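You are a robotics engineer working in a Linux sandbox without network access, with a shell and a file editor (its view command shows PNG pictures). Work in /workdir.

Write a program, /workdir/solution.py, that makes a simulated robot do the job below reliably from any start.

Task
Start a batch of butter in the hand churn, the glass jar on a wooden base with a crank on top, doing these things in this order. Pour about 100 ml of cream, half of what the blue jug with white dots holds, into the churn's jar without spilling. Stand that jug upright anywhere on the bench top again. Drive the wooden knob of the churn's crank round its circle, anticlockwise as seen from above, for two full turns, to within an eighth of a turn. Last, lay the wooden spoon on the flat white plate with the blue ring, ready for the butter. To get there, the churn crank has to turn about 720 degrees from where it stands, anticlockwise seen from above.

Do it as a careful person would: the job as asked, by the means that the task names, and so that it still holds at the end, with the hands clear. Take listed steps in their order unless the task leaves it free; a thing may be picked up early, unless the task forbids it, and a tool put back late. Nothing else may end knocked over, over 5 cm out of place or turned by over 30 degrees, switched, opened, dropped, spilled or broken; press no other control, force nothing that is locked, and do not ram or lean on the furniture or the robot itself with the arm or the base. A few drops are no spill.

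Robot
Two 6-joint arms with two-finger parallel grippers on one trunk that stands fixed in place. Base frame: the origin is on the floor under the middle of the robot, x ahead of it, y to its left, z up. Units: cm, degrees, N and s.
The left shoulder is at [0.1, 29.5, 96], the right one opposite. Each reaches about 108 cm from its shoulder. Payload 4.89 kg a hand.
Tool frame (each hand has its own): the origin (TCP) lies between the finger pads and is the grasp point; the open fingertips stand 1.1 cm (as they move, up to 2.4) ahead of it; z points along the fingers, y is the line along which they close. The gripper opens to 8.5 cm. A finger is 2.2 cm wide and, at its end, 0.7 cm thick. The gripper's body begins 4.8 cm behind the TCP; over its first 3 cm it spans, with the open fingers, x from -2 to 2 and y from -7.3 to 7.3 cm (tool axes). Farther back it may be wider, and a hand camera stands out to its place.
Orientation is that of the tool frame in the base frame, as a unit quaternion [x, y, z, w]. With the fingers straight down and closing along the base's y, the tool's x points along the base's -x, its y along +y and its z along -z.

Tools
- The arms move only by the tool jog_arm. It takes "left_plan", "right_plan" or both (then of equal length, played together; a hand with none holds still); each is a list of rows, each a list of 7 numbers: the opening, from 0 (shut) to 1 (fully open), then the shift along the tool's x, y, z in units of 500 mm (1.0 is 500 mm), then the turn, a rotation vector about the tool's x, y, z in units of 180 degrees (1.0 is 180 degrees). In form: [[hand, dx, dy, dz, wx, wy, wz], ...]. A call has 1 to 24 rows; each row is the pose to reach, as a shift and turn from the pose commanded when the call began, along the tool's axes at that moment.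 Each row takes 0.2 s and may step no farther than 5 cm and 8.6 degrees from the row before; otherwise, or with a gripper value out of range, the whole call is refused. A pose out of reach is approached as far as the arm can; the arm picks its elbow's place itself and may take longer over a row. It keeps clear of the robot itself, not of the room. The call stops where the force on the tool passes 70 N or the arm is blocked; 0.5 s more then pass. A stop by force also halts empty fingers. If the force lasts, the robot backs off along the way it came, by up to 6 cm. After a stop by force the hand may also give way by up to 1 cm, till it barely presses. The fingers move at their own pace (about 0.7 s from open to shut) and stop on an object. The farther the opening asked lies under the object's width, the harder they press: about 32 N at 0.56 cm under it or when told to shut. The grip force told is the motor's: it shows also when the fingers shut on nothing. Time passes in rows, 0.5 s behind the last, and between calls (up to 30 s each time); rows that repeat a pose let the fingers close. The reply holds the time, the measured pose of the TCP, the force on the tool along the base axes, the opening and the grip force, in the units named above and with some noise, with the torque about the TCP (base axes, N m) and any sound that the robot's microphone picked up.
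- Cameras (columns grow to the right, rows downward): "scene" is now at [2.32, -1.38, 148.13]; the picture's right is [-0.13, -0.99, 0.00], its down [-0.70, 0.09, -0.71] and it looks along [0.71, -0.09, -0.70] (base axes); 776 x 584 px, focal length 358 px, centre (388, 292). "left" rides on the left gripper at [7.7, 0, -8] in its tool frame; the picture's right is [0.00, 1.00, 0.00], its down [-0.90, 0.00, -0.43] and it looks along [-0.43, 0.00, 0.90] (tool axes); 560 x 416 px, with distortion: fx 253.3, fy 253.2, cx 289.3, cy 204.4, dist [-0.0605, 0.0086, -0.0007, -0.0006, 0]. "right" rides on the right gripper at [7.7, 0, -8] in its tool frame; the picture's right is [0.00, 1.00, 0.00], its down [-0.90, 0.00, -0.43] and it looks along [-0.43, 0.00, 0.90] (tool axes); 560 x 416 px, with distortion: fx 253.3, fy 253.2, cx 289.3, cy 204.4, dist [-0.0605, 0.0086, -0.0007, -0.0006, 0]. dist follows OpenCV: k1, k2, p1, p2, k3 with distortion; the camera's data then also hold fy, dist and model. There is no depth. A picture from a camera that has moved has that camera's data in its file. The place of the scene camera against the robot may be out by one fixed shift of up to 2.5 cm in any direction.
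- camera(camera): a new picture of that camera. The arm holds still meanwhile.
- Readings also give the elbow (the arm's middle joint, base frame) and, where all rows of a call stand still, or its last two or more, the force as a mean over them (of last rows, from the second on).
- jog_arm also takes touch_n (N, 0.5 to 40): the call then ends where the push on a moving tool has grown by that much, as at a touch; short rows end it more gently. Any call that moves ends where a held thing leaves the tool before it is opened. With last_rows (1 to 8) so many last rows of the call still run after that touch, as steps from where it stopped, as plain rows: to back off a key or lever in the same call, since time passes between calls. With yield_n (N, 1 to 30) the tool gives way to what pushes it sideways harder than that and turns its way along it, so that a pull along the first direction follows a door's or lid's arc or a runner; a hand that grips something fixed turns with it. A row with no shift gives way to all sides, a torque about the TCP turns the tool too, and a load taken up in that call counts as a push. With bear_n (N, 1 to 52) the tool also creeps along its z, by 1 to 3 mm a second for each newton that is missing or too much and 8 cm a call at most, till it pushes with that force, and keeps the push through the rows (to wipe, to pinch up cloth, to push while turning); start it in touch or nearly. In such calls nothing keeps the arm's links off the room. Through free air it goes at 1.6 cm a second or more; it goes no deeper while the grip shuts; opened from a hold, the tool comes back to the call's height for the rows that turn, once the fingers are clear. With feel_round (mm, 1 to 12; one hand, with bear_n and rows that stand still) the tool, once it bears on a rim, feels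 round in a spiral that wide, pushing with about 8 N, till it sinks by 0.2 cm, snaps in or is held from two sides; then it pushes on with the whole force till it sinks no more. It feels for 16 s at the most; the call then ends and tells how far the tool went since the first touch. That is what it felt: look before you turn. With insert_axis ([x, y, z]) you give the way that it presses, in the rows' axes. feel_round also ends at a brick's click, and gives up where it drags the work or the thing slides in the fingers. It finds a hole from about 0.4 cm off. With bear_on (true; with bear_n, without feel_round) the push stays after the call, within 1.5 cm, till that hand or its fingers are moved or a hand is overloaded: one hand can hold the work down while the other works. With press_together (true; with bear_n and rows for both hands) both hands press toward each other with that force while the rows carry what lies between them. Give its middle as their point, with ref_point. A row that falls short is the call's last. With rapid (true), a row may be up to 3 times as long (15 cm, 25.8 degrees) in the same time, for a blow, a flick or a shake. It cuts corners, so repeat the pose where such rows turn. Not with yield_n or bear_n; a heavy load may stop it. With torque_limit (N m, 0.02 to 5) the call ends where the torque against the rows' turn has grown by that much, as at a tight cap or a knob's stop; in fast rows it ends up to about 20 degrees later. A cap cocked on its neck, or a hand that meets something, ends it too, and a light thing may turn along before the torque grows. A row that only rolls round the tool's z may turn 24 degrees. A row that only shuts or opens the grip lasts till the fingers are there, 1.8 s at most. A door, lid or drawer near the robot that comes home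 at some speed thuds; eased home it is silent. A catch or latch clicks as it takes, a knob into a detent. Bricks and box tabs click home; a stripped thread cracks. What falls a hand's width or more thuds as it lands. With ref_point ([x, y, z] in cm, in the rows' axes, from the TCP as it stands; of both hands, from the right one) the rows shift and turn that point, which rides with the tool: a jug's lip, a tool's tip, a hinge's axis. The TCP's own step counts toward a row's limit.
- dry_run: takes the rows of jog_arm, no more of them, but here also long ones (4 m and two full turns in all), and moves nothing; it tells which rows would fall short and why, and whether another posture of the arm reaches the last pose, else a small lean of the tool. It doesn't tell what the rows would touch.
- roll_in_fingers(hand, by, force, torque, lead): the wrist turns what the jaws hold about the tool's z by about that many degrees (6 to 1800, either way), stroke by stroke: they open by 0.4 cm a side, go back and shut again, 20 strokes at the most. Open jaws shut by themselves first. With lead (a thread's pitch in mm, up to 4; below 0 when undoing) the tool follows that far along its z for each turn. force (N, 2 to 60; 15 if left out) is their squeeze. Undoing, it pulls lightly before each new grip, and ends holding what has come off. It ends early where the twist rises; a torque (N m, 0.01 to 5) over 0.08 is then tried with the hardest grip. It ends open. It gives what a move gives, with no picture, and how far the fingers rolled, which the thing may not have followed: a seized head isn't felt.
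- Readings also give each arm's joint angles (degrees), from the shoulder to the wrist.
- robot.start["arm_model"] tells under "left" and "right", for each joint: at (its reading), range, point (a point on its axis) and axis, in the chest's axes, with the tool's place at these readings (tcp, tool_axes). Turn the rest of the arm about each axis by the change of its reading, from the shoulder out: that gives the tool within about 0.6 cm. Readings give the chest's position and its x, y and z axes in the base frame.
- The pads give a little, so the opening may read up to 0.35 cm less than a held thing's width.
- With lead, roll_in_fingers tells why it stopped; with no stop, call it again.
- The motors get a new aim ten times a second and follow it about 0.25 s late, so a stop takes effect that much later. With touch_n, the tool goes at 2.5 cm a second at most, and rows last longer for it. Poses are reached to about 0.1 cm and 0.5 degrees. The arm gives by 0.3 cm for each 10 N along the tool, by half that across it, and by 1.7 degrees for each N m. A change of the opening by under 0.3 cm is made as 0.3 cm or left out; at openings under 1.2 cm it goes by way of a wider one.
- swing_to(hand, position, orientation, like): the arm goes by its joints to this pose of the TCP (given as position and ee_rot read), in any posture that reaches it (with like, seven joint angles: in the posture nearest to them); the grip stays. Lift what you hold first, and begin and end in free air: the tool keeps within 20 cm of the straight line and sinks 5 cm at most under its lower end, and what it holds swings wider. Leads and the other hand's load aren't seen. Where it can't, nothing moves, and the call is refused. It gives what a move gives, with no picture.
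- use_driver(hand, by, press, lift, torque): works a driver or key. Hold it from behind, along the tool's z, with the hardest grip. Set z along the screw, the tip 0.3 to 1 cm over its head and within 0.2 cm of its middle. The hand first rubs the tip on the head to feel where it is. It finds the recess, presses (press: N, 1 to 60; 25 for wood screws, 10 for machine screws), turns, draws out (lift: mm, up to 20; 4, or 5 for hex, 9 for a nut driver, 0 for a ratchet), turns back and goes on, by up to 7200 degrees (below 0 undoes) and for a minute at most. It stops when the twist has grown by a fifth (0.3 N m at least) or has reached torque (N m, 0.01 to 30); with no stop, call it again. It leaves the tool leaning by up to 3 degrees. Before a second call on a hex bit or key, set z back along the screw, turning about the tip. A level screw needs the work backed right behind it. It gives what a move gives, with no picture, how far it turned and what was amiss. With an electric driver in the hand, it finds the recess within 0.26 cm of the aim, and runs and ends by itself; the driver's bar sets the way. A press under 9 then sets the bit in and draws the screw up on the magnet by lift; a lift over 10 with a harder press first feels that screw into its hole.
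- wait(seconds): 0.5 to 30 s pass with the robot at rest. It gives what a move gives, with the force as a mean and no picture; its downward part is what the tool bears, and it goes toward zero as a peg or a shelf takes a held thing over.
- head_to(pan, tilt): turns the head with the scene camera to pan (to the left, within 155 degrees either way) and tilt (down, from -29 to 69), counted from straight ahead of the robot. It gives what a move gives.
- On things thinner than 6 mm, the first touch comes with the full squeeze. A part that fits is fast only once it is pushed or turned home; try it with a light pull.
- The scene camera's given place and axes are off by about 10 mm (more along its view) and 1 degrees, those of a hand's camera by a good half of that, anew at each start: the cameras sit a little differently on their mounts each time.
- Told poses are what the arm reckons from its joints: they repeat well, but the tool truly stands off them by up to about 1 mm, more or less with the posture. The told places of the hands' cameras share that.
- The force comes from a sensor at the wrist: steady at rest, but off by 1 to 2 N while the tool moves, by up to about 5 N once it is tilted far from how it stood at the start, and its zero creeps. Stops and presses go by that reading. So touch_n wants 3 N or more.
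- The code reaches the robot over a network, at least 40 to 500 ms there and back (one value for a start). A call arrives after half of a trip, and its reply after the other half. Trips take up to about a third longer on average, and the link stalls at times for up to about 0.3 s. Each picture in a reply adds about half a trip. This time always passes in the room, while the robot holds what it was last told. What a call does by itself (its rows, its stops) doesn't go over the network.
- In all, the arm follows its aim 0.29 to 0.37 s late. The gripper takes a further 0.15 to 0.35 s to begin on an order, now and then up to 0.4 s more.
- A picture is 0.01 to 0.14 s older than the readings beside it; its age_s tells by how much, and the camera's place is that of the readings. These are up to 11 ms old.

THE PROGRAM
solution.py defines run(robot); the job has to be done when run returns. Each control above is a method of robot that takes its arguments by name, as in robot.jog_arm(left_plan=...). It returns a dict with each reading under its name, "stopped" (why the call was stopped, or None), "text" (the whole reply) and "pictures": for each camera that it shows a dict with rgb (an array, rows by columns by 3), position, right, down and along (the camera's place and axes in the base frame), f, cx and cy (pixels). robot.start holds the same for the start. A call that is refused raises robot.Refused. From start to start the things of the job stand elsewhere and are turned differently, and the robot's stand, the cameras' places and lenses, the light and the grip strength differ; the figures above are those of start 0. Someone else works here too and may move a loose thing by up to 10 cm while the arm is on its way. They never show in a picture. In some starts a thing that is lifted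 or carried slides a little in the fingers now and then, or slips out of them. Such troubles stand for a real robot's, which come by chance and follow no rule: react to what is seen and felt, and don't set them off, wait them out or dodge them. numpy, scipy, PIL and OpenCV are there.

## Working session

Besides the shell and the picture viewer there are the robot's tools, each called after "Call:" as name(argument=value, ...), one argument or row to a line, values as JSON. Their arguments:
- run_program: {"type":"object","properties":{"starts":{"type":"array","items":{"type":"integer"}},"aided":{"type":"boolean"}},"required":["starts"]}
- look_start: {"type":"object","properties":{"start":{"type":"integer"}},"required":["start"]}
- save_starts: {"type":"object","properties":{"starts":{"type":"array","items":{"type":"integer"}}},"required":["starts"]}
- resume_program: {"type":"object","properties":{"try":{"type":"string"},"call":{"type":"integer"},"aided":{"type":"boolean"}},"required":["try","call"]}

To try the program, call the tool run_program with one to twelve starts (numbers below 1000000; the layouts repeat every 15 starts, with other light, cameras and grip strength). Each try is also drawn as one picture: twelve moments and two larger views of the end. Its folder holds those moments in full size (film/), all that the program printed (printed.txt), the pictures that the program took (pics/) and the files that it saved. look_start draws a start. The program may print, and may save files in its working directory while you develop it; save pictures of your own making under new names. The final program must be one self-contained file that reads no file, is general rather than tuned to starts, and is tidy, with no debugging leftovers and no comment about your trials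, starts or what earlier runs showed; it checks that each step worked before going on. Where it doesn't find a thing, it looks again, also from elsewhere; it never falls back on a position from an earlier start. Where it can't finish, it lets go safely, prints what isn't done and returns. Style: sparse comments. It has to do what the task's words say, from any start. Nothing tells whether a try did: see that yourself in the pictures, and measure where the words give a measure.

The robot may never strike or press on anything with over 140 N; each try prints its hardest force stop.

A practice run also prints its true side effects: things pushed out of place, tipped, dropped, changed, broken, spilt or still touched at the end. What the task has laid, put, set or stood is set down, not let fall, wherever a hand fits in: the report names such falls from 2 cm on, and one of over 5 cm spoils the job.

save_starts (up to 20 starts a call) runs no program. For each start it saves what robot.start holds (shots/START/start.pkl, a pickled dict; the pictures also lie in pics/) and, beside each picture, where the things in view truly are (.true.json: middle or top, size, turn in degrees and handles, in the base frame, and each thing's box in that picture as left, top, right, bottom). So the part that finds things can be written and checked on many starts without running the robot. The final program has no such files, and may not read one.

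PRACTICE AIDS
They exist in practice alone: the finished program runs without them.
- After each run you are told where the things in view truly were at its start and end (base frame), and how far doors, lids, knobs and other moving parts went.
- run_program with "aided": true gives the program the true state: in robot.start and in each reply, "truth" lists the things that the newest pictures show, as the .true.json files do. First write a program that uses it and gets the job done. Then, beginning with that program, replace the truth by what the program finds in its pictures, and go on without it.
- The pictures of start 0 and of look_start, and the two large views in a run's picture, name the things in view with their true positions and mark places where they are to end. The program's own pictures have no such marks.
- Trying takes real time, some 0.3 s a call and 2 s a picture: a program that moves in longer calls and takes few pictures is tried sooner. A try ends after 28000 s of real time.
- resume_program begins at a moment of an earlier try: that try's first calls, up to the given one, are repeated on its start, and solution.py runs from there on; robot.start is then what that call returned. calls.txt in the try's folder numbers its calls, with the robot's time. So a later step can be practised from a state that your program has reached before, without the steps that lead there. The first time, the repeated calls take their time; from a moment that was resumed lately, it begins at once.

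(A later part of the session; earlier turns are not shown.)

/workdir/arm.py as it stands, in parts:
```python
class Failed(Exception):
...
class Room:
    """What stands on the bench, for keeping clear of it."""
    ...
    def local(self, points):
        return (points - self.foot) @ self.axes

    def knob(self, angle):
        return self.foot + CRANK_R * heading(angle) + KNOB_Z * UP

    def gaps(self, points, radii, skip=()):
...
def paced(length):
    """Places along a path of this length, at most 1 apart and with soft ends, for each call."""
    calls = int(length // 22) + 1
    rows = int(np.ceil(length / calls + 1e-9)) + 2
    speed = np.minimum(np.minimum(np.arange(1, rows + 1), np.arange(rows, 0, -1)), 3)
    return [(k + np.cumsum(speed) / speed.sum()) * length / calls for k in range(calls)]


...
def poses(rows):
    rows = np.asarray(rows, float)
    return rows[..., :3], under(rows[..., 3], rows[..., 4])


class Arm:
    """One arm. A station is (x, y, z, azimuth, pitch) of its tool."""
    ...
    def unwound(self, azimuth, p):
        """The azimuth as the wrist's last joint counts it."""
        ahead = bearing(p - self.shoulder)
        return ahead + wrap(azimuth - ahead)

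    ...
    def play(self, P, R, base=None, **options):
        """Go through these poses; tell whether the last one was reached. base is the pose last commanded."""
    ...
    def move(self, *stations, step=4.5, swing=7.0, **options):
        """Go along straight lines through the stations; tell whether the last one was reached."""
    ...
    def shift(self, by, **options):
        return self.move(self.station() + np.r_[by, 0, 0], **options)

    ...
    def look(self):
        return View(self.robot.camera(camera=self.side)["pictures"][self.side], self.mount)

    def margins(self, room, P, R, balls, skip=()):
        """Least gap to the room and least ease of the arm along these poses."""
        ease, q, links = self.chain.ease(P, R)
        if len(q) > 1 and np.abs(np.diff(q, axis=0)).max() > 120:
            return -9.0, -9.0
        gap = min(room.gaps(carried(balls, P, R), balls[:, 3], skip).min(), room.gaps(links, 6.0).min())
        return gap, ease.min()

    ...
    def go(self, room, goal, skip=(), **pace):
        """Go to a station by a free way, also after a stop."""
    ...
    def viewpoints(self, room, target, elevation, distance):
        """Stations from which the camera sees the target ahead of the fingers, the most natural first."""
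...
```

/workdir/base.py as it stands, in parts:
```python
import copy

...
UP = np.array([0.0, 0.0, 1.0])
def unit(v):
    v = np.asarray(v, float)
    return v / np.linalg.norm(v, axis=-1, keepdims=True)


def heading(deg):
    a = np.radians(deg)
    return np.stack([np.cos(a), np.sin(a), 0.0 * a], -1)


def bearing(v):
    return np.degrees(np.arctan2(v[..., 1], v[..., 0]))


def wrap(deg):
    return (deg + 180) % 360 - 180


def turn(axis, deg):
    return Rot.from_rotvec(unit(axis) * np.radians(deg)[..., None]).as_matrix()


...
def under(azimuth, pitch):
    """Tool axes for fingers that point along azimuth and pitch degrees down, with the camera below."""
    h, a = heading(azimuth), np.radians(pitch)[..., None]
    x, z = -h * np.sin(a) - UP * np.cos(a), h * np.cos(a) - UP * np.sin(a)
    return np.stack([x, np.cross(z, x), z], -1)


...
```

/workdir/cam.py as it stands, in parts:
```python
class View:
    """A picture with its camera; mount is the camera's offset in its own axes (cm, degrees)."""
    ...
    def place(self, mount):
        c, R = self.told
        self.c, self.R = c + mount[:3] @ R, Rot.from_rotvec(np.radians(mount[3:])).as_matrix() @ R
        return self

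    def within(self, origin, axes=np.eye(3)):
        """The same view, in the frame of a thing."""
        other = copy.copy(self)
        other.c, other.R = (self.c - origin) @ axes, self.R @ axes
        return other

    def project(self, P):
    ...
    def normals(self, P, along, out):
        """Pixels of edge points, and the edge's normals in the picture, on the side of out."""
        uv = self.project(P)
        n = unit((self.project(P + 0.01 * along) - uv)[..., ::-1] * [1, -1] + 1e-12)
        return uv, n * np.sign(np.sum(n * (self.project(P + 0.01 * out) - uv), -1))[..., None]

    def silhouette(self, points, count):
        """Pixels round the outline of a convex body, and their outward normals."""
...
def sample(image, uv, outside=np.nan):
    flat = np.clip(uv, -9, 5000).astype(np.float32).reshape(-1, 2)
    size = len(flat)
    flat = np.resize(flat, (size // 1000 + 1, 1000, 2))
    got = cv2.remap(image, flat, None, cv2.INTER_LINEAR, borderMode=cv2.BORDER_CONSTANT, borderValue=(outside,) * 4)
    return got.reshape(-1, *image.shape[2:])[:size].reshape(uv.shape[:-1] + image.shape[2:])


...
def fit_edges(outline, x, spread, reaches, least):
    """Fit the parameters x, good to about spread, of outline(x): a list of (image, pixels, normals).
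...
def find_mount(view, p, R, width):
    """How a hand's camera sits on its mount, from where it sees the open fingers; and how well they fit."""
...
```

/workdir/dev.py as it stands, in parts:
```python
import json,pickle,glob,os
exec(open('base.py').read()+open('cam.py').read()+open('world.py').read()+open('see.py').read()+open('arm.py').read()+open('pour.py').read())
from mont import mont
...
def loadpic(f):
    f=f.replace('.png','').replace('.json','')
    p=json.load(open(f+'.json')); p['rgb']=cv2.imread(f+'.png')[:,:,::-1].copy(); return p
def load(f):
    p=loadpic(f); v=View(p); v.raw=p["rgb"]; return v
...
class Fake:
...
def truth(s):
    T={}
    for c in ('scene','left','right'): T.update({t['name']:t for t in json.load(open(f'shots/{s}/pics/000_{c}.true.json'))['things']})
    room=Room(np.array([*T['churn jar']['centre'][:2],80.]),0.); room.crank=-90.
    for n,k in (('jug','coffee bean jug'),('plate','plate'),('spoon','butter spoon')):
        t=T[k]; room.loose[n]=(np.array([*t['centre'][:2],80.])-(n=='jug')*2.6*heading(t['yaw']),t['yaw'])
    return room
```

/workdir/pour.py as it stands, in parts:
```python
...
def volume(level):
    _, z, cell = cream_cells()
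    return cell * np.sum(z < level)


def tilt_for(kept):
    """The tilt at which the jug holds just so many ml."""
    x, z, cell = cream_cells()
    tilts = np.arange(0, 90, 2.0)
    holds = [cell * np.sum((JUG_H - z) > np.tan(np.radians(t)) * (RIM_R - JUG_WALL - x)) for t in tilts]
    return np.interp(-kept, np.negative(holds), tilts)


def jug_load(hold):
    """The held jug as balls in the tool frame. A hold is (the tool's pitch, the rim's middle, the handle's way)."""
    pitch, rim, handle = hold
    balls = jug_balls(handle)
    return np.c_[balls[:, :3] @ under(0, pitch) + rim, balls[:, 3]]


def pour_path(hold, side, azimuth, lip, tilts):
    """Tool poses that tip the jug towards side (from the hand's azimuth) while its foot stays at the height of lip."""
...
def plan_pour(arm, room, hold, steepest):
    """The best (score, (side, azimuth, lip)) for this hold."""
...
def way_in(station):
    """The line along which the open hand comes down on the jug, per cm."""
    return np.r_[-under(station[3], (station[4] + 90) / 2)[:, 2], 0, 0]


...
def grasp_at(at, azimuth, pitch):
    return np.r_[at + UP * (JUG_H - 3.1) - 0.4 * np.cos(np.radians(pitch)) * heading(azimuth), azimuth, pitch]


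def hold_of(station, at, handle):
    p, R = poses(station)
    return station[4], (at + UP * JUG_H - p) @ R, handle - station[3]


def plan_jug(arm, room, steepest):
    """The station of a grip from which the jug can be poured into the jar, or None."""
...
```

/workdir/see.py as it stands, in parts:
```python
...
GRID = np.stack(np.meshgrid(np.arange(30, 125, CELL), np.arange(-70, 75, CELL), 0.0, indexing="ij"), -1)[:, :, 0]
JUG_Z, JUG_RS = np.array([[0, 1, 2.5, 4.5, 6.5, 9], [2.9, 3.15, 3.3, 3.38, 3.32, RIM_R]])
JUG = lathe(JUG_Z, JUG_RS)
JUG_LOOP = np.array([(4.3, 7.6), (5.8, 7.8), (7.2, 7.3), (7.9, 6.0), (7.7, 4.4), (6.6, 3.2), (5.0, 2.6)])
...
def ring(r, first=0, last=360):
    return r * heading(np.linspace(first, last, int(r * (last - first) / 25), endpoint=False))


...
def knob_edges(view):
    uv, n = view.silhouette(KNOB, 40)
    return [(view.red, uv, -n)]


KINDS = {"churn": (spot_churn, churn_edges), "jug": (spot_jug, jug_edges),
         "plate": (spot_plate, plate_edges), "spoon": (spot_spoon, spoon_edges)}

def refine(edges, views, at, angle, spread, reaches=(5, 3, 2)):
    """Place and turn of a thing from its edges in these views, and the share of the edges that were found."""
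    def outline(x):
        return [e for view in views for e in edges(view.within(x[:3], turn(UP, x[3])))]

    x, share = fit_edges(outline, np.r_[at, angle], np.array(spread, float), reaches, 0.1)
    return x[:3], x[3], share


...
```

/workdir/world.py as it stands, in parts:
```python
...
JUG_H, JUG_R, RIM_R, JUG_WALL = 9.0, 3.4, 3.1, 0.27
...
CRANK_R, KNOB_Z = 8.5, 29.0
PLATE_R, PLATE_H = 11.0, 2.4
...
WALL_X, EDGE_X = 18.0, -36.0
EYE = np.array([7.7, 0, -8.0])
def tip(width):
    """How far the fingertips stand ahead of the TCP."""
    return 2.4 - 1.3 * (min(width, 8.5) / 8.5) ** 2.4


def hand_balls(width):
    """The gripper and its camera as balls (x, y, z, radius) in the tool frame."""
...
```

```bash
cd /workdir && python - <<'E'
s=open('/workdir/see.py').read()
i=s.index('def refine(')
s=s[:i]+'''def reaches_for(view, at, error):
    """Search ranges in pixels, from that many cm down."""
    first = np.clip(error * view.K[0, 0] / np.linalg.norm(view.c - at), 5, 40)
    return np.geomspace(first, max(2, first / 8), 4)


def refine(edges, views, at, angle, spread, error=1.2):
    """Place and turn of a thing from its edges in these views, and the share of the edges that were found."""
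    def outline(x):
        return [e for view in views for e in edges(view.within(x[:3], turn(UP, x[3])))]

    x, share = fit_edges(outline, np.r_[at, angle], np.array(spread, float), reaches_for(views[0], at, error), 0.1)
    return x[:3], x[3], share


def locate(name, view, z, allowed):
    """The best place for a thing in one view: how sure it is, the place, the turn."""
    spot, edges = KINDS[name]
    angle, score = max(spot(view, z), key=lambda s: s[1][allowed].max())
    k = np.argmax(score[allowed])
    if score[allowed][k] < 0.1:
        return 0.0, None, None
    at, angle, share = refine(edges, [view], GRID[allowed][k] + z * UP, angle, (1.5, 1.5, 0.05, 3))
    return score[allowed][k] * share, at, angle


def handle_of(view, at):
    """The way the jug's handle points, from a steep view."""
    view = view.within(at)
    angles = np.arange(0, 360, 3.0)
    loop = np.stack([np.interp(np.arange(0, 6.1, 0.25), np.arange(7), k) for k in JUG_LOOP.T], 1)
    uv = view.project(heading(angles)[:, None] * loop[:, :1] + UP * loop[:, 1:])
    body = np.zeros(view.blue.shape, np.float32)
    cv2.fillConvexPoly(body, cv2.convexHull(view.project(JUG * [1.1, 1.1, 1]).astype(np.int32)), 1)
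    score = sample((view.blue - 0.08) * (1 - body), uv, 0).sum(1)
    score = sum(np.roll(score, k) for k in range(-2, 3))
    return angles[np.argmax(score)]


def level_of(view, at):
    """How high the cream stands over the jug's foot, from its edge on the far wall; None if it doesn't show."""
    view = view.within(at)
    levels = np.arange(0.6, JUG_H - 0.45, 0.04)
    h = heading(bearing(view.c) + np.linspace(135, 225, 31))
    P = (np.interp(levels, JUG_Z, JUG_RS) - JUG_WALL)[:, None, None] * h + levels[:, None, None] * UP
    mouth = P + (view.c - P) * (JUG_H - P[..., 2:]) / (view.c[2] - P[..., 2:])
    seen = np.hypot(mouth[..., 0], mouth[..., 1]) < RIM_R - JUG_WALL - 0.15
    uv, n = view.normals(P, np.cross(UP, h), h)
    image = view.light + view.red
    step = np.sort(np.where(seen, sample(image, uv - 1.3 * n, 0) - sample(image, uv + 1.3 * n, 0), 0), 1)
    score = step[:, 4:24].mean(1)
    top = np.maximum(score - 0.8 * score.max(), 0) * (np.abs(levels - levels[score.argmax()]) < 0.5)
    print('  level score', score.max().round(2))  #DBG
    return top @ levels / top.sum() if score.max() > 0.08 else None


def crank_of(view, room):
    """The crank's angle, and the share of the knob's outline that was found there."""
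    angles = np.arange(-180, 180, 1.0)
    centres = room.knob(angles)[:, None] + np.outer([-2, -1, 0, 1, 2], UP)
    side = unit(np.cross(centres - view.c, UP))

    def wood(points):
        return sample(view.wood, view.project(points), 0).mean(1)

    score = sum(wood(centres + s * 0.7 * side) - wood(centres + s * 1.9 * side) for s in (-1, 1))
    score += wood(centres[:, :1] - 1.2 * UP) + wood(centres[:, 4:] + 0.7 * UP) - wood(centres[:, 4:] + 2.2 * UP)
    first = angles[np.argmax(score)]
    x, share = fit_edges(lambda x: knob_edges(view.within(room.knob(x[0]) + (x[1] - KNOB_Z) * UP)), [first, 0],
                         np.array([8, 0.3]), reaches_for(view, room.knob(first), 0.8), 0.1)
    return x[0], share


def slip_of(view, p, R, hold):
    """The hold as the hand's camera sees it, and the share of the jug's outline that was found."""
    pitch, rim, handle = hold
    view = view.within(p, R)

    def outline(x):
        axes = under(0, x[3]).T
        return [(view.red, *view.within(x[:3] - JUG_H * axes[:, 2], axes).silhouette(JUG, 90))]

    x, share = fit_edges(outline, np.r_[rim, pitch], np.array([1, 0.5, 1, 6]), (36, 24, 14, 8, 4, 4), 0.1)
    return (x[3], x[:3], handle), share
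'''
open('/workdir/see.py','w').write(s)
E
cat > plans.py <<'E'


def crank_path(station, start, angles):
    """Stations that carry the knob from the angle start through the given ones."""
    return station + np.c_[CRANK_R * (heading(angles) - heading(start)), np.zeros((len(angles), 2))]


def straight_back(station):
    return np.r_[-poses(station)[1][:, 2], 0, 0]


def plan_crank(arm, room):
    """The station of a grip on the knob that can be kept all the way round, or None."""
    best = (-np.inf, None)
    for pitch in (30, 36, 42, 50):
        for azimuth in range(-50, 31, 10):
            station = np.r_[room.knob(room.crank) + 0.8 * UP, azimuth, pitch] + 0.6 * straight_back(np.r_[0, 0, 0, azimuth, pitch])
            circle = crank_path(station, room.crank, room.crank + np.arange(0, 360, 15.0))
            way = station + np.outer([0, 4, 8, 12], straight_back(station))
            gap, ease = np.min([arm.margins(room, *poses(rows), hand_balls(width), ("knob",))
                                for rows, width in ((circle, 2.6), (way, 8.5))], 0)
            score = min(gap, 2.5) + min(ease, 3) - 0.01 * abs(azimuth + 15) - 0.01 * pitch
            if gap > 0.5 and ease > 0 and score > best[0]:
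                best = (score, station)
    return best[1]


SPOON_GAP = 3.4
CARRY = 4.6


def pinch_at(arm, spot, azimuth, pitch):
    """The station at which the half-open fingertips just reach down to spot."""
    z = under(azimuth, pitch)[:, 2]
    p = spot - (tip(SPOON_GAP) - 0.4) * z
    p[2] = spot[2] - tip(SPOON_GAP) * z[2] + 1.0 * np.hypot(z[0], z[1])
    return np.r_[p, arm.unwound(azimuth, p), pitch]


def spoon_load(station, at, angle):
    p, R = poses(station)
    along = np.r_[np.arange(-12.5, 8, 1.5), 9, 9, 11, 11, 12.3]
    across = np.r_[np.zeros(14), -1.4, 1.4, -1.4, 1.4, 0]
    balls = at + np.outer(along, heading(angle)) + np.outer(across, heading(angle + 90)) + 0.7 * UP
    return np.c_[(balls - p) @ R, np.full(len(balls), 0.7)]


def lay_at(arm, pinch, at, spot, azimuth):
    """The station that brings the spoon, pinched while its middle lay at at, to spot."""
    p = spot + turn(UP, azimuth - pinch[3]) @ (pinch[:3] - at)
    return np.r_[p, arm.unwound(azimuth, p), pinch[4]]


def plan_lay(arm, room, pinch, spot):
    """The best (score, station) for laying the pinched spoon's middle at spot."""
    at, angle = room.loose["spoon"]
    balls = np.vstack([hand_balls(SPOON_GAP), spoon_load(pinch, at, angle)])
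    best = (-np.inf, None)
    for azimuth in pinch[3] + np.arange(-180, 180, 15):
        station = lay_at(arm, pinch, at, spot, azimuth)
        gap, ease = arm.margins(room, *poses(station + np.outer([-1, 3, 10], [0, 0, 1, 0, 0])), balls, ("spoon", "plate", "bench"))
        score = min(gap, 4) + 0.5 * min(ease, 4) - 0.006 * abs(station[3] - pinch[3]) - 0.004 * abs(station[3])
        if gap > 1 and ease > 0.3 and score > best[0]:
            best = (score, station)
    return best


def plan_spoon(arms, room, spot):
    """The best (arm, place along the spoon, pinch) for taking the spoon to spot, or None."""
    at, angle = room.loose["spoon"]
    pinches = []
    for arm in arms:
        for along in (1, -2, 4, -5):
            grip = at + along * heading(angle)
            for azimuth in (angle, angle + 180):
                for pitch in (90, 80, 100, 70, 110, 60, 120, 52):
                    pinch = pinch_at(arm, grip, azimuth, pitch)
                    way = poses(pinch + np.outer([0, 4, 9, 14], [0, 0, 1, 0, 0]))
                    gap, ease = arm.margins(room, *way, hand_balls(SPOON_GAP), ("spoon", "bench") + on_plate(room) * ("plate",))
                    if gap > 0.6 and ease > 0.3 and room.local(grip)[0] > EDGE_X + 0.5:
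                        score = min(gap, 3) + 0.5 * min(ease, 4) - 0.3 * abs(along - 1) - 0.03 * abs(pitch - 85) - 0.004 * abs(pinch[3])
                        pinches.append((score, arm, along, pinch))
    best = (-np.inf, None)
    for score, arm, along, pinch in sorted(pinches, key=lambda p: -p[0]):
        if score + 5.8 < best[0]:
            break
        score += plan_lay(arm, room, pinch, spot)[0]
        if score > best[0]:
            best = (score, (arm, along, pinch))
    return best[1]


def on_plate(room):
    return bool(np.linalg.norm((room.loose["spoon"][0] - room.loose["plate"][0])[:2]) < PLATE_R)
E
sed -i "s/open('pour.py').read())/open('pour.py').read()+open('plans.py').read())/" dev.py
cat > t.py <<'E'
from dev import *
import time
for s in range(15):
    F=Fake(s); L=Arm(F,'left'); R=Arm(F,'right'); room=truth(s); t=time.time()
    c=plan_crank(L,room); t1=time.time()-t
    circle=crank_path(c,-90,np.arange(0,360,15.))
    spot=room.loose['plate'][0]+UP*2.4
    b=plan_spoon((L,R),room,spot); t=time.time()-t-t1
    print(s,'crank',c[3:],np.array(L.margins(room,*poses(circle),hand_balls(2.6),('knob',))),f'{t1:.1f}s {t:.1f}s',room.loose['spoon'],spot[:2],b and (b[0].side,b[1],b[2][3:],plan_lay(b[0],room,b[2],spot)[1][3:]))
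rng=np.random.default_rng(0); n=0
while n<150:
    s=rng.integers(15); F=Fake(s); L=Arm(F,'left'); R=Arm(F,'right'); room=truth(s)
    k=rng.choice(['spoon','plate']); at,h=room.loose[k]; at=at+heading(rng.uniform(0,360))*rng.uniform(0,10); h=rng.uniform(-180,180)
    pts=at+UP*.5+(np.outer(np.arange(-13,14),heading(h)) if k=='spoon' else ring(11))
    if room.gaps(pts,0.5,(k,'bench')).min()<0.5 or at[0]<room.foot[0]-33: continue
    n+=1; room.loose[k]=(at,h); t=time.time(); b=plan_spoon((L,R),room,room.loose['plate'][0]+UP*2.4); t=time.time()-t
    if b is None or t>2: print(s,'none' if b is None else 'slow',f'{t:.1f}',room.loose)
E
python t.py
```

```text
0 crank [-20.  42.] [2.52 3.02] 0.1s 0.1s (array([63.1,  8. , 80. ]), 169.0) [ 75.3 -22.1] ('right', 1, array([-11.,  80.]), array([19., 80.]))
1 crank [-20.  42.] [ 2.52 11.99] 0.1s 0.1s (array([58.2,  9.5, 80. ]), 136.0) [ 71.6 -16.5] ('left', 1, array([-44.,  80.]), array([16., 80.]))
2 crank [-20.  42.] [2.52 3.03] 0.1s 0.4s (array([61.9,  8.3, 80. ]), 39.0) [ 79.  -24.8] ('right', -2, array([39., 80.]), array([39., 80.]))
3 crank [-20.  42.] [2.52 9.2 ] 0.1s 0.1s (array([60.5, 13.4, 80. ]), 171.0) [ 65.  -24.8] ('right', 1, array([-9., 90.]), array([-24.,  90.]))
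4 crank [-20.  42.] [2.52 9.21] 0.1s 0.1s (array([69.7, 36.5, 80. ]), -123.0) [80.8 -7.6] ('left', 1, array([57., 80.]), array([-3., 80.]))
5 crank [-20.  36.] [2.21 2.72] 0.1s 0.2s (array([59.3, 33.8, 80. ]), 106.0) [ 69.2 -33.9] ('left', 1, array([-74.,  60.]), array([-59.,  60.]))
6 crank [-20.  42.] [ 2.52 13.76] 0.1s 0.1s (array([55.5, 13.6, 80. ]), 18.0) [73.6 -8.6] ('left', 1, array([18., 90.]), array([18., 90.]))
7 crank [-20.  42.] [2.52 3.04] 0.1s 0.1s (array([63.7,  8.4, 80. ]), -2.0) [ 88.7 -12. ] ('right', 1, array([-2., 80.]), array([-2., 80.]))
8 crank [-20.  42.] [2.52 7.58] 0.1s 0.1s (array([62.3, 24.8, 80. ]), 10.0) [61.  -6.8] ('left', 1, array([10., 90.]), array([10., 90.]))
9 crank [-20.  42.] [2.52 3.07] 0.1s 1.6s (array([59.9, 19.6, 80. ]), -84.0) [ 81.9 -29.3] ('right', 4, array([96., 70.]), array([96., 70.]))
10 crank [-20.  42.] [2.52 9.92] 0.1s 0.1s (array([57.2,  1.8, 80. ]), -9.0) [ 62.3 -23.9] ('left', 1, array([-9., 80.]), array([-9., 80.]))
11 crank [-20.  42.] [2.52 9.18] 0.1s 0.1s (array([71.5, 21.9, 80. ]), 79.0) [ 62.9 -15.8] ('left', 1, array([-101.,   80.]), array([-101.,   80.]))
12 crank [-20.  42.] [ 2.52 12.02] 0.1s 0.4s (array([70.5, 27.8, 80. ]), 93.0) [ 68.7 -26.7] ('left', 1, array([-87.,  80.]), array([-57.,  80.]))
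13 crank [-20.  42.] [2.52 3.04] 0.1s 0.1s (array([63. , 12.3, 80. ]), 0.0) [ 70. -14.] ('left', 1, array([-0., 80.]), array([-0., 80.]))
14 crank [-20.  42.] [2.52 5.59] 0.1s 0.2s (array([65. ,  9.8, 80. ]), -7.0) [ 75.4 -24.4] ('right', 1, array([-7., 60.]), array([23., 60.]))
```

```bash
cd /workdir && cat > job.py <<'E'


BENCH_Z = 80.0
SURE = {"churn": 0.25, "jug": 0.2, "plate": 0.15, "spoon": 0.4}
WANTED_ML, TURNS = 100.0, 2
LAG = 4.0


class Job:
    def __init__(self, robot):
        self.robot = robot
        self.left, self.right = self.arms = Arm(robot, "left"), Arm(robot, "right")
        self.room = None
        self.hold = None

    # Finding things

    def calibrate(self, arm):
        view, best = View(self.robot.start["pictures"][arm.side]), 0.5
        for _ in range(3):
            mount, share = find_mount(view, arm.p, arm.R, arm.width)
            if share > best:
                arm.mount, best = mount, share
            if share > 0.75:
                break
            arm.opening = 1.0
            arm.shift([-3, np.sign(arm.shoulder[1]) * 5, 0])
            view = arm.look()
        print('mount', arm.mount, best)  #DBG
        return view.place(arm.mount)

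    def scene(self):
        return View(self.robot.camera(camera="scene")["pictures"]["scene"])

    def wide_views(self):
        """Ever other views of the whole bench, from in front of it."""
        for y, azimuth, pan in ((45, -25, 0), (25, 0, 20), (38, -5, -20)):
            for arm in self.arms:
                s = np.sign(arm.shoulder[1])
                station = np.array([42, s * y, 128, s * azimuth, 75.0])
                arm.go(self.room, station) if self.room else arm.move(station)
            self.robot.head_to(pan=pan, tilt=45)
            yield [arm.look() for arm in self.arms] + [self.scene()]

    def best_of(self, name, views):
        allowed = np.ones(GRID.shape[:2], bool)
        z = BENCH_Z
        if self.room:
            x = self.room.local(GRID)[..., 0]
            allowed, z = (x > EDGE_X - 4) & (x < WALL_X - 3), self.room.foot[2]
        found = [locate(name, view, z, allowed) for view in views]
        # The head's camera, the last of three, is the least exact.
        sure, at, angle = found[int(np.argmax([f[0] * w for f, w in zip(found, (1, 1, 0.5))]))]
        print('  see', name, np.round([f[0] for f in found], 2), at, angle, TRUTH(name, at, angle))  #DBG
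        return (at, angle) if sure > SURE[name] else None

    def note(self, name, *views):
        """Take down where these views show a loose thing; tell whether they do."""
        found = self.best_of(name, views)
        if found:
            at, angle = found
            if name == "jug":
                angle = self.room.loose["jug"][1] if "jug" in self.room.loose else handle_of(views[0], at)
            self.room.loose[name] = np.r_[at[:2], self.room.foot[2]], angle
        return bool(found)

    def search(self, name):
        if not any(self.note(name, *views) for views in self.wide_views()):
            raise Failed(f"the {name} is nowhere to be seen")

    def close_views(self, arm, target, elevation, distance, count=3):
        """Views of target from ever other sides."""
        for station in islice(arm.viewpoints(self.room, target, elevation, distance), count):
            if arm.go(self.room, station):
                yield arm.look()

    def inspect(self, arm, name, height, elevation, distance):
        """Look closely at a loose thing, wherever it now is, and return that view."""
        for _ in range(4):
            target = self.room.loose[name][0] + height * UP
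            view = next((v for v in self.close_views(arm, target, elevation, distance) if self.note(name, v)), None)
            if view is None:
                self.search(name)
            elif np.linalg.norm((self.room.loose[name][0] - target)[:2]) < 4:
                return view
        raise Failed(f"no close view of the {name} was to be had")

    def survey(self):
        views = [self.calibrate(arm) for arm in self.arms] + [View(self.robot.start["pictures"]["scene"])]
        for views in chain([views], self.wide_views()):
            found = self.best_of("churn", views)
            if found:
                break
        else:
            raise Failed("the churn is nowhere to be seen")
        self.room = Room(np.r_[found[0][:2], BENCH_Z], found[1])
        for name in ("jug", "spoon", "plate"):
            if not self.note(name, *views):
                self.search(name)
        self.park(self.right)
        self.measure_churn()

    def measure_churn(self):
        room, views = self.room, []
        for view in self.close_views(self.left, room.foot + 15 * UP, 42, 36, 4):
            found = self.best_of("churn", [view])
            if found:
                at, angle, share = refine(churn_edges, [view], *found, (1, 1, 0.15, 1))
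                print('  churn', at, angle, share, TRUTH('churn', at, angle))  #DBG
                room.foot, room.axes = at, turn(UP, angle)
                if self.read_crank(view):
                    return
        raise Failed("the churn and its crank could not be made out")

    def read_crank(self, view):
        angle, share = crank_of(view, self.room)
        print('  crank', angle, share, TRUTH('crank', None, angle))  #DBG
        if share > 0.55:
            self.room.crank = angle
        return share > 0.55

    def park(self, arm):
        s = np.sign(arm.shoulder[1])
        return arm.go(self.room, np.array([38, s * 46, 125, -s * 15, 80.0]))

    # The cream

    def gauge(self):
        """The ml in the jug, which must stand upright on the bench."""
        for elevation in (66, 60, 72):
            view = self.inspect(self.left, "jug", 7.5, elevation, 23)
            at = self.room.loose["jug"][0]
            self.room.loose["jug"] = at, handle_of(view, at)
            level = level_of(view, at)
            print('  level', level, level and volume(level), TRUTH('jug', *self.room.loose["jug"]))  #DBG
            if level:
                return volume(level)
        return None

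    def reach_for_jug(self, station):
        """Bring the open fingers round the jug, looking on the way; None if it isn't where it was."""
        arm, room = self.left, self.room
        planned = room.loose["jug"][0]
        if not arm.go(room, station + 12 * way_in(station)):
            return None
        for back in (6, 0):
            if not self.note("jug", arm.look()) or np.linalg.norm(room.loose["jug"][0] - planned) > 1.2:
                return None
            station = grasp_at(room.loose["jug"][0], *station[3:])
            if not arm.move(station + back * way_in(station), step=1.0, touch_n=7):
                return None
        return station

    def take_jug(self, steepest):
        arm, room = self.left, self.room
        for _ in range(5):
            station = plan_jug(arm, room, steepest)
            if station is None:
                raise Failed("the jug stands where it cannot be gripped for pouring")
            reached = self.reach_for_jug(station)
            if reached is not None:
                arm.grip(0)
                self.hold = hold_of(reached, *room.loose["jug"])
                self.seen, share = slip_of(arm.look(), arm.p, arm.R, self.hold)
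                print('  gripped', arm.width, arm.force, self.hold, self.seen, share, TRUTH('hold', arm, self.hold))  #DBG
                self.first_hold = self.hold
                if self.has_jug() and share > 0.4:
                    arm.load = jug_load(self.hold)
                    if arm.shift(1.5 * UP, step=0.6) and arm.shift(2 * UP, step=1) and self.has_jug():
                        return
                if self.has_jug() and len(arm.load):
                    self.stand_jug()
                self.let_go_of_jug()
            else:
                self.back_off(station)
            if not self.gauge():
                raise Failed("the jug was lost")
        raise Failed("the jug would not stay in the fingers")

    def has_jug(self):
        return abs(self.left.width - 2 * JUG_R) < 0.9

    def back_off(self, station):
        arm = self.left
        rise = self.room.foot[2] + JUG_H + 8 - arm.p[2]
        if rise > 0:
            arm.move(arm.station() + rise * way_in(station) / way_in(station)[2], step=2)

    def let_go_of_jug(self):
        arm = self.left
        arm.grip(1)
        self.hold, arm.load = None, arm.load[:0]
        self.back_off(arm.station())

    def check_hold(self):
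        """Follow what the jug has slid in the fingers; tell whether that is worth a new plan."""
        arm = self.left
        if not self.has_jug():
            self.hold, arm.load = None, arm.load[:0]
            raise Failed("the jug slipped out of the fingers")
        (pitch, rim, _), share = slip_of(arm.look(), arm.p, arm.R, self.seen)
        hold = self.first_hold[0] + pitch - self.seen[0], self.first_hold[1] + rim - self.seen[1], self.hold[2]
        print('  hold', arm.width, hold, share, TRUTH('hold', arm, hold))  #DBG
        if share < 0.4 or (abs(hold[0] - self.hold[0]) < 2.5 and np.linalg.norm(hold[1] - self.hold[1]) < 0.35):
            return False
        self.hold, arm.load = hold, jug_load(hold)
        return True

    def carry_jug(self, station):
        return self.left.go(self.room, station, ("jug",), step=2.2, swing=5.0)

    def tip_jug(self, onset, steepest):
        arm = self.left
        self.check_hold()
        for _ in range(4):
            plan = plan_pour(arm, self.room, self.hold, steepest)[1]
            if plan is None:
                return
            print('  pour', plan, onset, steepest)  #DBG
            above = pour_path(self.hold, *plan, np.zeros(1))[0][0]
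            arrived = self.carry_jug(np.r_[above, plan[1], self.hold[0]])
            if not self.check_hold() and arrived:
                break
        else:
            return
        ready = max(onset - 12, 4)
        lead = ready * paced(ready / 4)[0] / (ready / 4)
        flow = np.linspace(ready, steepest, 13)[1:]
        rest = np.r_[flow, np.full(7, steepest), steepest - np.cumsum([4, 7, 7, 7, 7])]
        if arm.play(*pour_path(self.hold, *plan, lead)):
            arm.play(*pour_path(self.hold, *plan, np.maximum(rest, 0)))
        arm.look()  #DBG
        for _ in range(2):
            tilt = np.degrees(np.arccos(np.clip((arm.R @ under(0, self.hold[0]).T)[2, 2], -1, 1)))
            if arm.play(*pour_path(self.hold, *plan, tilt - 5 * paced(tilt / 5)[0])):
                break

    def stand_jug(self):
        """Set the jug down where it stood, or else near there, by touch."""
        arm, room = self.left, self.room
        self.check_hold()
        at, handle = room.loose["jug"]
        for spot, station in islice(stands(arm, room, self.hold, at, handle - self.hold[2]), 4):
            if not self.carry_jug(station + [0, 0, 3, 0, 0]):
                self.check_hold()
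                continue
            if self.check_hold():
                station = stand_at(self.hold, spot, station[3])
                arm.move(station + [0, 0, 2.5, 0, 0], step=1, swing=3)
            arm.move(station + [0, 0, 1.2, 0, 0], step=0.6, touch_n=5) and arm.move(station - [0, 0, 1.5, 0, 0], step=0.25, touch_n=5)
            print('  stood', arm.stopped, arm.p - station[:3], arm.force)  #DBG
            if arm.stopped and arm.p[2] < station[2] + 0.7:
                room.loose["jug"] = spot, station[3] + self.hold[2]
                return
            arm.shift(3 * UP, step=1)
        raise Failed("no place was found to stand the jug on")

    def pour_cream(self):
        full = left = self.gauge()
        if not full:
            raise Failed("no cream shows in the jug")
        keep = full - (WANTED_ML + full / 2) / 2
        lag = LAG
        for _ in range(4):
            steepest = tilt_for(keep) + lag
            self.take_jug(steepest)
            self.tip_jug(tilt_for(left), steepest)
            self.stand_jug()
            self.let_go_of_jug()
            before, left = left, self.gauge()
            if not left:
                raise Failed("the cream left in the jug could not be gauged")
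            print(f"{full - left:.0f} ml of {full:.0f} ml poured")
            print('  lag', steepest - tilt_for(left))  #DBG
            if left < keep + 12:
                return
            if before - left > 5:
                lag = min(steepest - tilt_for(left), lag + 6)
        raise Failed("too little cream was poured")

    # The crank

    def find_knob(self):
        for view in self.close_views(self.left, self.room.foot + 26 * UP, 22, 30, 4):
            if self.read_crank(view):
                return
        raise Failed("the crank's knob could not be made out")

    def take_knob(self):
        """Grip the knob; return the station, or None."""
        arm, room = self.left, self.room
        station = plan_crank(arm, room)
        if station is None:
            raise Failed("the crank's circle is out of reach")
        planned = room.crank
        if not arm.go(room, station + 11 * straight_back(station)) or not self.read_crank(arm.look()):
            return None
        station = crank_path(station, planned, np.array([room.crank]))[0]
        if arm.move(station + 4 * straight_back(station), step=2) and arm.move(station, step=1, touch_n=7):
            arm.grip(0)
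            print('  knob', arm.width, arm.force, arm.p - station[:3])  #DBG
            if 1.6 < arm.width < 3.4:
                return station
        self.let_go_of_knob()
        return None

    def let_go_of_knob(self):
        arm = self.left
        arm.grip(1)
        arm.move(arm.station() + 8 * straight_back(arm.station()), step=2)

    def drive(self, station, degrees):
        """Carry the gripped knob round, giving way to what pulls across its path; return how far it went."""
        arm, start = self.left, self.room.crank
        base, hub, done = (arm.p, arm.R), station[:3] - CRANK_R * heading(start), 0.0
        station = np.r_[arm.p, station[3:]]
        legs = int(np.ceil(abs(degrees) / 91))
        leg, give = degrees / legs, np.zeros(5)
        for k in range(legs):
            s = paced(abs(leg) / 9)[0]
            share = s / s[-1]
            rows = crank_path(station, start, start + (k + share) * leg) + np.outer(share, give)
            station, (P, R) = station + give, poses(rows)
            ok = arm.play(P, R, base)
            base = P[-1], R[-1]
            done += wrap(bearing(arm.p - hub) - start - done)
            print('  leg', round(done), arm.width, arm.force, arm.p - P[-1], give[:3], TRUTH('crank', None, start + done))  #DBG
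            if not ok or arm.width < 1.4:
                break
            radial = heading(start + done)
            give[:3] = np.clip(0.015 * (arm.force @ radial * radial + arm.force[2] * UP), -0.4, 0.4)
        return done

    def turn_crank(self):
        room = self.room
        self.find_knob()
        start, done = room.crank, 0.0
        for _ in range(6):
            station = self.take_knob()
            done += wrap(room.crank - start - done)
            if station is not None:
                done += self.drive(station, 360 * TURNS - done)
                room.crank = start + done
                self.let_go_of_knob()
            self.find_knob()
            done += wrap(room.crank - start - done)
            print(f"crank turned by {done:.0f} degrees")
            if abs(done - 360 * TURNS) < 20:
                return
        raise Failed("the crank did not go round far enough")

    # The spoon

    def take_spoon(self, arm, along, pinch):
        """Pinch the spoon's handle and lift it; return the pinch, or None."""
        room = self.room
        planned = room.loose["spoon"]
        arm.opening = SPOON_GAP / 8.5
        if not arm.go(room, pinch + [0, 0, 12, 0, 0]):
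            return None
        for height in (4.0, 1.0):
            if not self.note("spoon", arm.look()):
                return None
            at, angle = room.loose["spoon"]
            if np.linalg.norm(at - planned[0]) > 1.5 or abs(wrap(angle - planned[1])) > 8:
                return None
            aimed = pinch_at(arm, at + along * heading(angle), pinch[3] + wrap(angle - planned[1]), pinch[4])
            if not arm.move(aimed + [0, 0, height + 0.8 * on_plate(room), 0, 0], step=2.5 if height > 2 else 1, **({} if height > 2 else {"touch_n": 6})):
                return None
        arm.move(aimed - [0, 0, 1, 0, 0], step=0.2, touch_n=4)
        print('  touch', arm.stopped, arm.p - aimed[:3], arm.force)  #DBG
        if not arm.stopped:
            return None
        arm.shift(0.3 * UP)
        pinch = arm.station()
        arm.grip(0)
        print('  pinched', arm.width, arm.force)  #DBG
        if 0.5 < arm.width < 1.7:
            arm.load = spoon_load(pinch, at, angle)
            if arm.shift((CARRY - (pinch[2] - aimed[2])) * UP, step=1) and arm.width > 0.5:
                return pinch
        return None

    def put_spoon(self, arm, pinch):
        """Lay the held spoon across the middle of the plate, by touch."""
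        room = self.room
        for _ in range(4):
            plate = room.loose["plate"][0]
            station = plan_lay(arm, room, pinch, plate + PLATE_H * UP)[1]
            if station is None or not arm.go(room, station + [0, 0, CARRY - PLATE_H, 0, 0], ("spoon", "plate"), step=3, swing=6):
                return
            seen = self.note("plate", arm.look())
            if not seen and not self.note("plate", self.scene()):
                return
            if np.linalg.norm(room.loose["plate"][0] - plate) < (1.2 if seen else 5):
                break
        arm.move(station - [0, 0, 2.4, 0, 0], step=0.25, touch_n=3.5)
        print('  laid', arm.stopped, arm.p - station[:3], arm.force)  #DBG
        arm.grip(SPOON_GAP / 8.5)
        room.loose["spoon"] = plate, room.loose["spoon"][1] + station[3] - pinch[3]

    def free_spoon(self, arm):
        """Leave the spoon, putting it down first if it is still held."""
        if len(arm.load) and 0.5 < arm.width < 1.7:
            arm.shift((self.room.foot[2] + 1 - arm.p[2]) * UP, step=0.4, touch_n=4)
        if arm.opening < SPOON_GAP / 8.5:
            arm.grip(SPOON_GAP / 8.5)
        arm.load = arm.load[:0]
        arm.shift(max(self.room.foot[2] + 12 - arm.p[2], 1) * UP, step=2.5)

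    def lay_spoon(self):
        room, arm = self.room, self.left
        for attempt in range(7):
            view = self.inspect(arm, "spoon", 0.5, 62, 36)
            for name in ("plate", "jug"):
                self.note(name, view)
            off = np.linalg.norm(room.loose["spoon"][0] - room.loose["plate"][0])
            print(f"spoon {off:.1f} cm from the middle of the plate")
            if attempt and off < 3.5:
                return
            plan = plan_spoon(self.arms, room, room.loose["plate"][0] + PLATE_H * UP)
            if plan is None:
                raise Failed("the spoon cannot be brought to the plate")
            print('  spoon plan', plan[0].side, plan[1:])  #DBG
            if plan[0] is not arm:
                self.park(arm)
            arm = plan[0]
            pinch = self.take_spoon(*plan)
            if pinch is not None:
                self.put_spoon(arm, pinch)
            self.free_spoon(arm)
        raise Failed("the spoon did not come to lie on the plate")

    def clear_hands(self):
        if self.hold and self.has_jug():
            try:
                self.stand_jug()
            except Failed:
                self.left.shift(-30 * UP, step=0.4, touch_n=5)
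            self.let_go_of_jug()
        for arm in self.arms:
            if len(arm.load):
                self.free_spoon(arm)
            if self.room:
                self.park(arm)


def run(robot):
    robot = SPY(robot)  #DBG
    job = Job(robot)
    steps = [("finding the things", job.survey), ("pouring the cream and standing the jug", job.pour_cream),
             ("turning the crank", job.turn_crank), ("laying the spoon on the plate", job.lay_spoon)]
    steps = PICK(job, steps)  #DBG
    try:
        while steps:
            steps[0][1]()
            steps.pop(0)
            print('time', robot.now)  #DBG
    except (Failed, robot.Refused) as trouble:
        print(f"Stopped: {trouble}. Not done: {'; '.join(name for name, _ in steps)}.")
    job.clear_hands()
E
cat >> pour.py <<'E'


def stand_at(hold, spot, azimuth):
    pitch, rim, _ = hold
    return np.r_[spot + JUG_H * UP - under(azimuth, pitch) @ rim, azimuth, pitch]


def stands(arm, room, hold, at, azimuth):
    """Free places for the held jug with their stations, from where it stood outwards."""
    balls = np.vstack([hand_balls(8.5), jug_load(hold)])
    for spot in np.vstack([at] + [at + r * heading(np.arange(0, 360, 45)) for r in (5, 10, 16)]):
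        if spot is not at and room.local(spot)[0] < min(EDGE_X + 7, room.local(at)[0] - 0.01):
            continue
        for turned in (0, -20, 20):
            station = stand_at(hold, spot, arm.unwound(azimuth + turned, spot))
            gap, ease = arm.margins(room, *poses(station + np.outer([0, 4], way_in(station))), balls, ("jug", "bench"))
            if ease > 0 and gap > (-0.6 if turned == 0 and np.allclose(spot, at) else 1.5):
                yield spot, station
                break
E
sed -i 's/if spot is not at and room.local/if room.local/' pour.py
sed -i 's/^import copy/import copy\nfrom itertools import chain, islice/' base.py
cat > spy.py <<'E'


np.set_printoptions(precision=2, suppress=True, linewidth=170, legacy='1.25')
_T = {}


class SPY:
    def __init__(s, r):
        s.r, s.Refused, s.start, s.now = r, r.Refused, r.start, 0
        if 'pictures' not in s.start or len(s.start['pictures']) < 3:
            s.start = dict(s.start); s.start['pictures'] = {c: r.camera(camera=c)['pictures'][c] for c in ('left', 'right', 'scene')}
        s.keep(r.start)

    def keep(s, reply):
        s.now = reply.get('time', s.now)
        for t in reply.get('truth') or []:
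            _T[t['name']] = t
        return reply

    def __getattr__(s, name):
        return lambda **k: s.keep(getattr(s.r, name)(**k))


def TRUTH(name, at, angle):
    key = {'churn': 'churn jar', 'jug': 'coffee bean jug', 'hold': 'coffee bean jug', 'plate': 'plate', 'spoon': 'butter spoon', 'crank': 'churn crank'}[name]
    if key not in _T or angle is None:
        return ''
    t = _T[key]
    c = np.array(t['centre'], float)
    if name == 'crank':
        return f"TRUE now {t['now']}"
    if name == 'hold':
        c = c - 2.6 * heading(t['yaw']) + 4.5 * UP
        return f"TRUE rim {(c - at.p) @ at.R} tilt {t['tilt']} handle {t['yaw'] - at.station()[3]:.0f}"
    if name == 'jug':
        c = c - 2.6 * heading(t['yaw'])
    return f"ERR {(at - c)[:2]} {wrap(angle - t['yaw']):.1f} z {t['foot_top_z'][0]} tilt {t['tilt']}"


def PICK(job, steps):
    return steps
E
cat > build.sh <<'E'
#!/bin/sh
cd /workdir
if [ "$1" = final ]; then cat base.py cam.py world.py see.py arm.py pour.py plans.py job.py | grep -v '#DBG' > solution.py
else cat base.py cam.py world.py see.py arm.py pour.py plans.py job.py spy.py $1 > solution.py; fi
python -c "import solution"
E
chmod +x build.sh; ./build.sh
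cat > t.py <<'E'
from dev import *
M=pickle.load(open('mounts.pkl','rb'))
al=(GRID[...,0]>53)&(GRID[...,0]<108)
for n in ('004','006','008','088','090','092'):
    v=load(f'runs/005_start0/pics/{n}_left').place(M[0,'left'][0])
    s,at,a=locate('jug',v,80,al); print(n,s,at,handle_of(v,at),level_of(v,at))
room=truth(0); print(locate('churn',v,80,al),crank_of(v,room))
for n in ('015','017','026','031','048','063','068'):
    pic=loadpic(f'runs/005_start0/pics/{n}_left'); v=View(pic,M[0,'left'][0])
    A=np.array([[0,1,0],[-0.9,0,-0.43],[-0.43,0,0.9]]); A=unit(A); R=v.told[1].T@A; p=v.told[0]-R@EYE
    st=grasp_at(np.array([81,28,80.]),-5,68); h=hold_of(st,np.array([81,28,80.]),155)
    print(n,h,slip_of(v,p,R,h))
E
python t.py
```

```text
  level score 0.56
004 0.281788459341777 [80.9  28.01 79.98] 153.0 5.8529361649427205
  level score 0.7
006 0.36542429735786036 [80.78 27.94 80.01] 156.0 5.7806067813433515
  level score 0.65
008 0.2517655680054113 [80.8  27.97 80.05] 156.0 5.691465520136746
  level score 0.68
088 0.33516742681202133 [80.76 27.94 80.02] 156.0 5.037850242040141
  level score 0.51
090 0.2888105825374001 [80.95 27.95 79.99] 153.0 5.005271580637137
  level score 0.7
092 0.31436495169212947 [80.98 27.97 80.  ] 153.0 4.998941885954715
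(np.float64(0.4025106388144195), array([92.94,  9.99, 79.96]), np.float64(-1.1805844854964853)) (np.float64(-89.55750367808649), np.float64(0.975))
015 (np.float64(68.0), array([-1.3 ,  0.  , -2.82]), np.float64(160.0)) ((np.float64(71.22183103300922), array([-0.59,  0.  , -3.08]), np.float64(160.0)), np.float64(0.5888888888888889))
017 (np.float64(68.0), array([-1.3 ,  0.  , -2.82]), np.float64(160.0)) ((np.float64(67.54535074874458), array([-0.98, -0.08, -3.07]), np.float64(160.0)), np.float64(0.5))
026 (np.float64(68.0), array([-1.3 ,  0.  , -2.82]), np.float64(160.0)) ((np.float64(63.93796926309398), array([-1.35, -0.15, -3.06]), np.float64(160.0)), np.float64(0.5666666666666667))
031 (np.float64(68.0), array([-1.3 ,  0.  , -2.82]), np.float64(160.0)) ((np.float64(66.95679323147534), array([-1.  , -0.06, -3.11]), np.float64(160.0)), np.float64(0.4888888888888889))
048 (np.float64(68.0), array([-1.3 ,  0.  , -2.82]), np.float64(160.0)) ((np.float64(68.76916312112472), array([-0.93, -0.18, -2.5 ]), np.float64(160.0)), np.float64(0.35555555555555557))
063 (np.float64(68.0), array([-1.3 ,  0.  , -2.82]), np.float64(160.0)) ((np.float64(70.27132977827787), array([-0.83, -0.16, -2.35]), np.float64(160.0)), np.float64(0.34444444444444444))
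068 (np.float64(68.0), array([-1.3 ,  0.  , -2.82]), np.float64(160.0)) ((np.float64(67.46346279254857), array([-0.99, -0.06, -3.1 ]), np.float64(160.0)), np.float64(0.4888888888888889))
```

```bash
cd /workdir && sed -i 's|max(2, first / 8), 4)|max(2, first / 5), 4)|' see.py && sed -i 's/"jug": 0.2,/"jug": 0.15,/; s/        if share < 0.4 or (abs(hold/        if share < 9 or (abs(hold/; s/self.has_jug() and share > 0.4/self.has_jug() and share > 0.3/' job.py && ./build.sh
```

```text
(no output)
```

Call:
run_program(
  starts=[0],
  aided=true,
)

```text
start 0: the program ran to its end; ended at 108 s after 67 calls; force stops 0; side effects: none; picture: runs/010_start0/film.png
truly, at the start (base frame, cm): coffee bean jug middle [78.8, 29.0, 84.5], turned 155.0 degrees; churn jar middle [93.0, 10.0, 89.3], turned -90.0 degrees; dairy bench top [84.0, -32.0, 80.0], turned -90.0 degrees; churn crank middle [93.0, 6.9, 98.8], turned to 0.0 degrees (shut 0.0, open 360.0); butter spoon middle [63.1, 8.0, 80.4], turned 169.0 degrees; plate middle [75.3, -22.1, 81.2], turned -110.0 degrees
truly, at the end (base frame, cm): coffee bean jug middle [78.8, 29.0, 84.5], turned 155.0 degrees; churn jar middle [93.0, 10.0, 89.3], turned -90.0 degrees; dairy bench top [84.0, -32.0, 80.0], turned -90.0 degrees; churn crank middle [93.0, 6.9, 98.8], turned to 0.0 degrees (shut 0.0, open 360.0); butter spoon middle [63.1, 8.0, 80.4], turned 169.0 degrees; plate middle [75.3, -22.1, 81.2], turned -110.0 degrees
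truly, parts that move: churn crank turns from 0 (shut) to 360 (open) degrees: 0 at the start, 0 to 0 on the way, 0 at the end; separator crank turns from 0 (shut) to 360 (open) degrees: 0 at the start, 0 to 0 on the way, 0 at the end; separator cock turns from 0 (shut) to 90 (open) degrees: 0 at the start, 0 to 0 on the way, 0 at the end; first dairy drawer slides from 0 (shut) to 374 (open) mm: -0 at the start, -0 to -0 on the way, -0 at the end; second dairy drawer slides from 0 (shut) to 374 (open) mm: -0 at the start, -0 to -0 on the way, -0 at the end
 hand): the force on the tool changed by as much as was asked; the commanded pose now lies on the row's line, as far along as the tool got [0.01 0.01 0.03] [-0.3 -0.2  1. ]
  see jug [0.28] [81.01 27.93 79.87] 2.4379223645910377 ERR [-0.14  0.03] -152.6 z 80.0 tilt 0
  level score 0.22
  level 8.48078286968216 229.08800000000005 ERR [-0.14  0.03] -2.0 z 80.0 tilt 0
-71 ml of 158 ml poured
  lag 62.43376292760541
  see jug [0.25] [81.03 27.87 79.89] 0.6397047521651724 ERR [-0.13 -0.03] -154.4 z 80.0 tilt 0
  see jug [0.11] [85.21 24.57 79.84] 0.42685566628473426 ERR [ 4.05 -3.33] -154.6 z 80.0 tilt 0
  see jug [0.27] [81.   27.96 79.88] 1.0379456748952522 ERR [-0.16  0.06] -154.0 z 80.0 tilt 0
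  level score 0.4
  level 3.551011898417463 86.77600000000002 ERR [-0.16  0.06] -2.0 z 80.0 tilt 0
  see jug [0.26] [81.06 27.88 79.88] -0.6040845426424161 ERR [-0.09 -0.02] -155.6 z 80.0 tilt 0
  see jug [0.13] [86.57 26.44 79.88] -1.5545084750689426 ERR [ 5.41 -1.46] -156.6 z 80.0 tilt 0
  see jug [0.28] [81.   27.96 79.87] -0.039968348338586424 ERR [-0.15  0.05] -155.0 z 80.0 tilt 0
  level score 0.41
  level 3.537514831964099 86.77600000000002 ERR [-0.15  0.05] -2.0 z 80.0 tilt 0
  see jug [0.24] [81.05 27.9  79.87] -3.1762785790938692 ERR [-0.11 -0.  ] -158.2 z 80.0 tilt 0
  see jug [0.09] [85.23 24.68 79.84] -1.3319814710074516 ERR [ 4.08 -3.22] -156.3 z 80.0 tilt 0
  see jug [0.28] [81.   27.95 79.87] 0.2245370045146523 ERR [-0.15  0.05] -154.8 z 80.0 tilt 0
  level score 0.43
  level 3.516757452558224 85.31200000000003 ERR [-0.15  0.05] -2.0 z 80.0 tilt 0
  see jug [0.26] [81.02 27.87 79.91] -2.679305110534231 ERR [-0.13 -0.03] -157.7 z 80.0 tilt 0
  see jug [0.11] [85.53 24.33 79.84] 0.1530015975065271 ERR [ 4.37 -3.57] -154.8 z 80.0 tilt 0
  see jug [0.27] [81.03 27.96 79.86] 0.24565211572833012 ERR [-0.12  0.06] -154.8 z 80.0 tilt 0
  level score 0.39
  level 3.5223036615657746 85.31200000000003 ERR [-0.12  0.06] -2.0 z 80.0 tilt 0
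  see jug [0.3] [80.99 27.91 79.9 ] -2.0165396940126854 ERR [-0.16  0.01] -157.0 z 80.0 tilt 0
  see jug [0.1] [85.13 24.67 79.85] -0.6038057542719857 ERR [ 3.97 -3.23] -155.6 z 80.0 tilt 0
  see jug [0.27] [81.01 27.96 79.87] -0.32015420386821014 ERR [-0.14  0.06] -155.3 z 80.0 tilt 0
  level score 0.39
  level 3.545323700086849 86.77600000000002 ERR [-0.14  0.06] -2.0 z 80.0 tilt 0
Stopped: the jug would not stay in the fingers. Not done: pouring the cream and standing the jug; turning the crank; laying the spoon on the plate.
```

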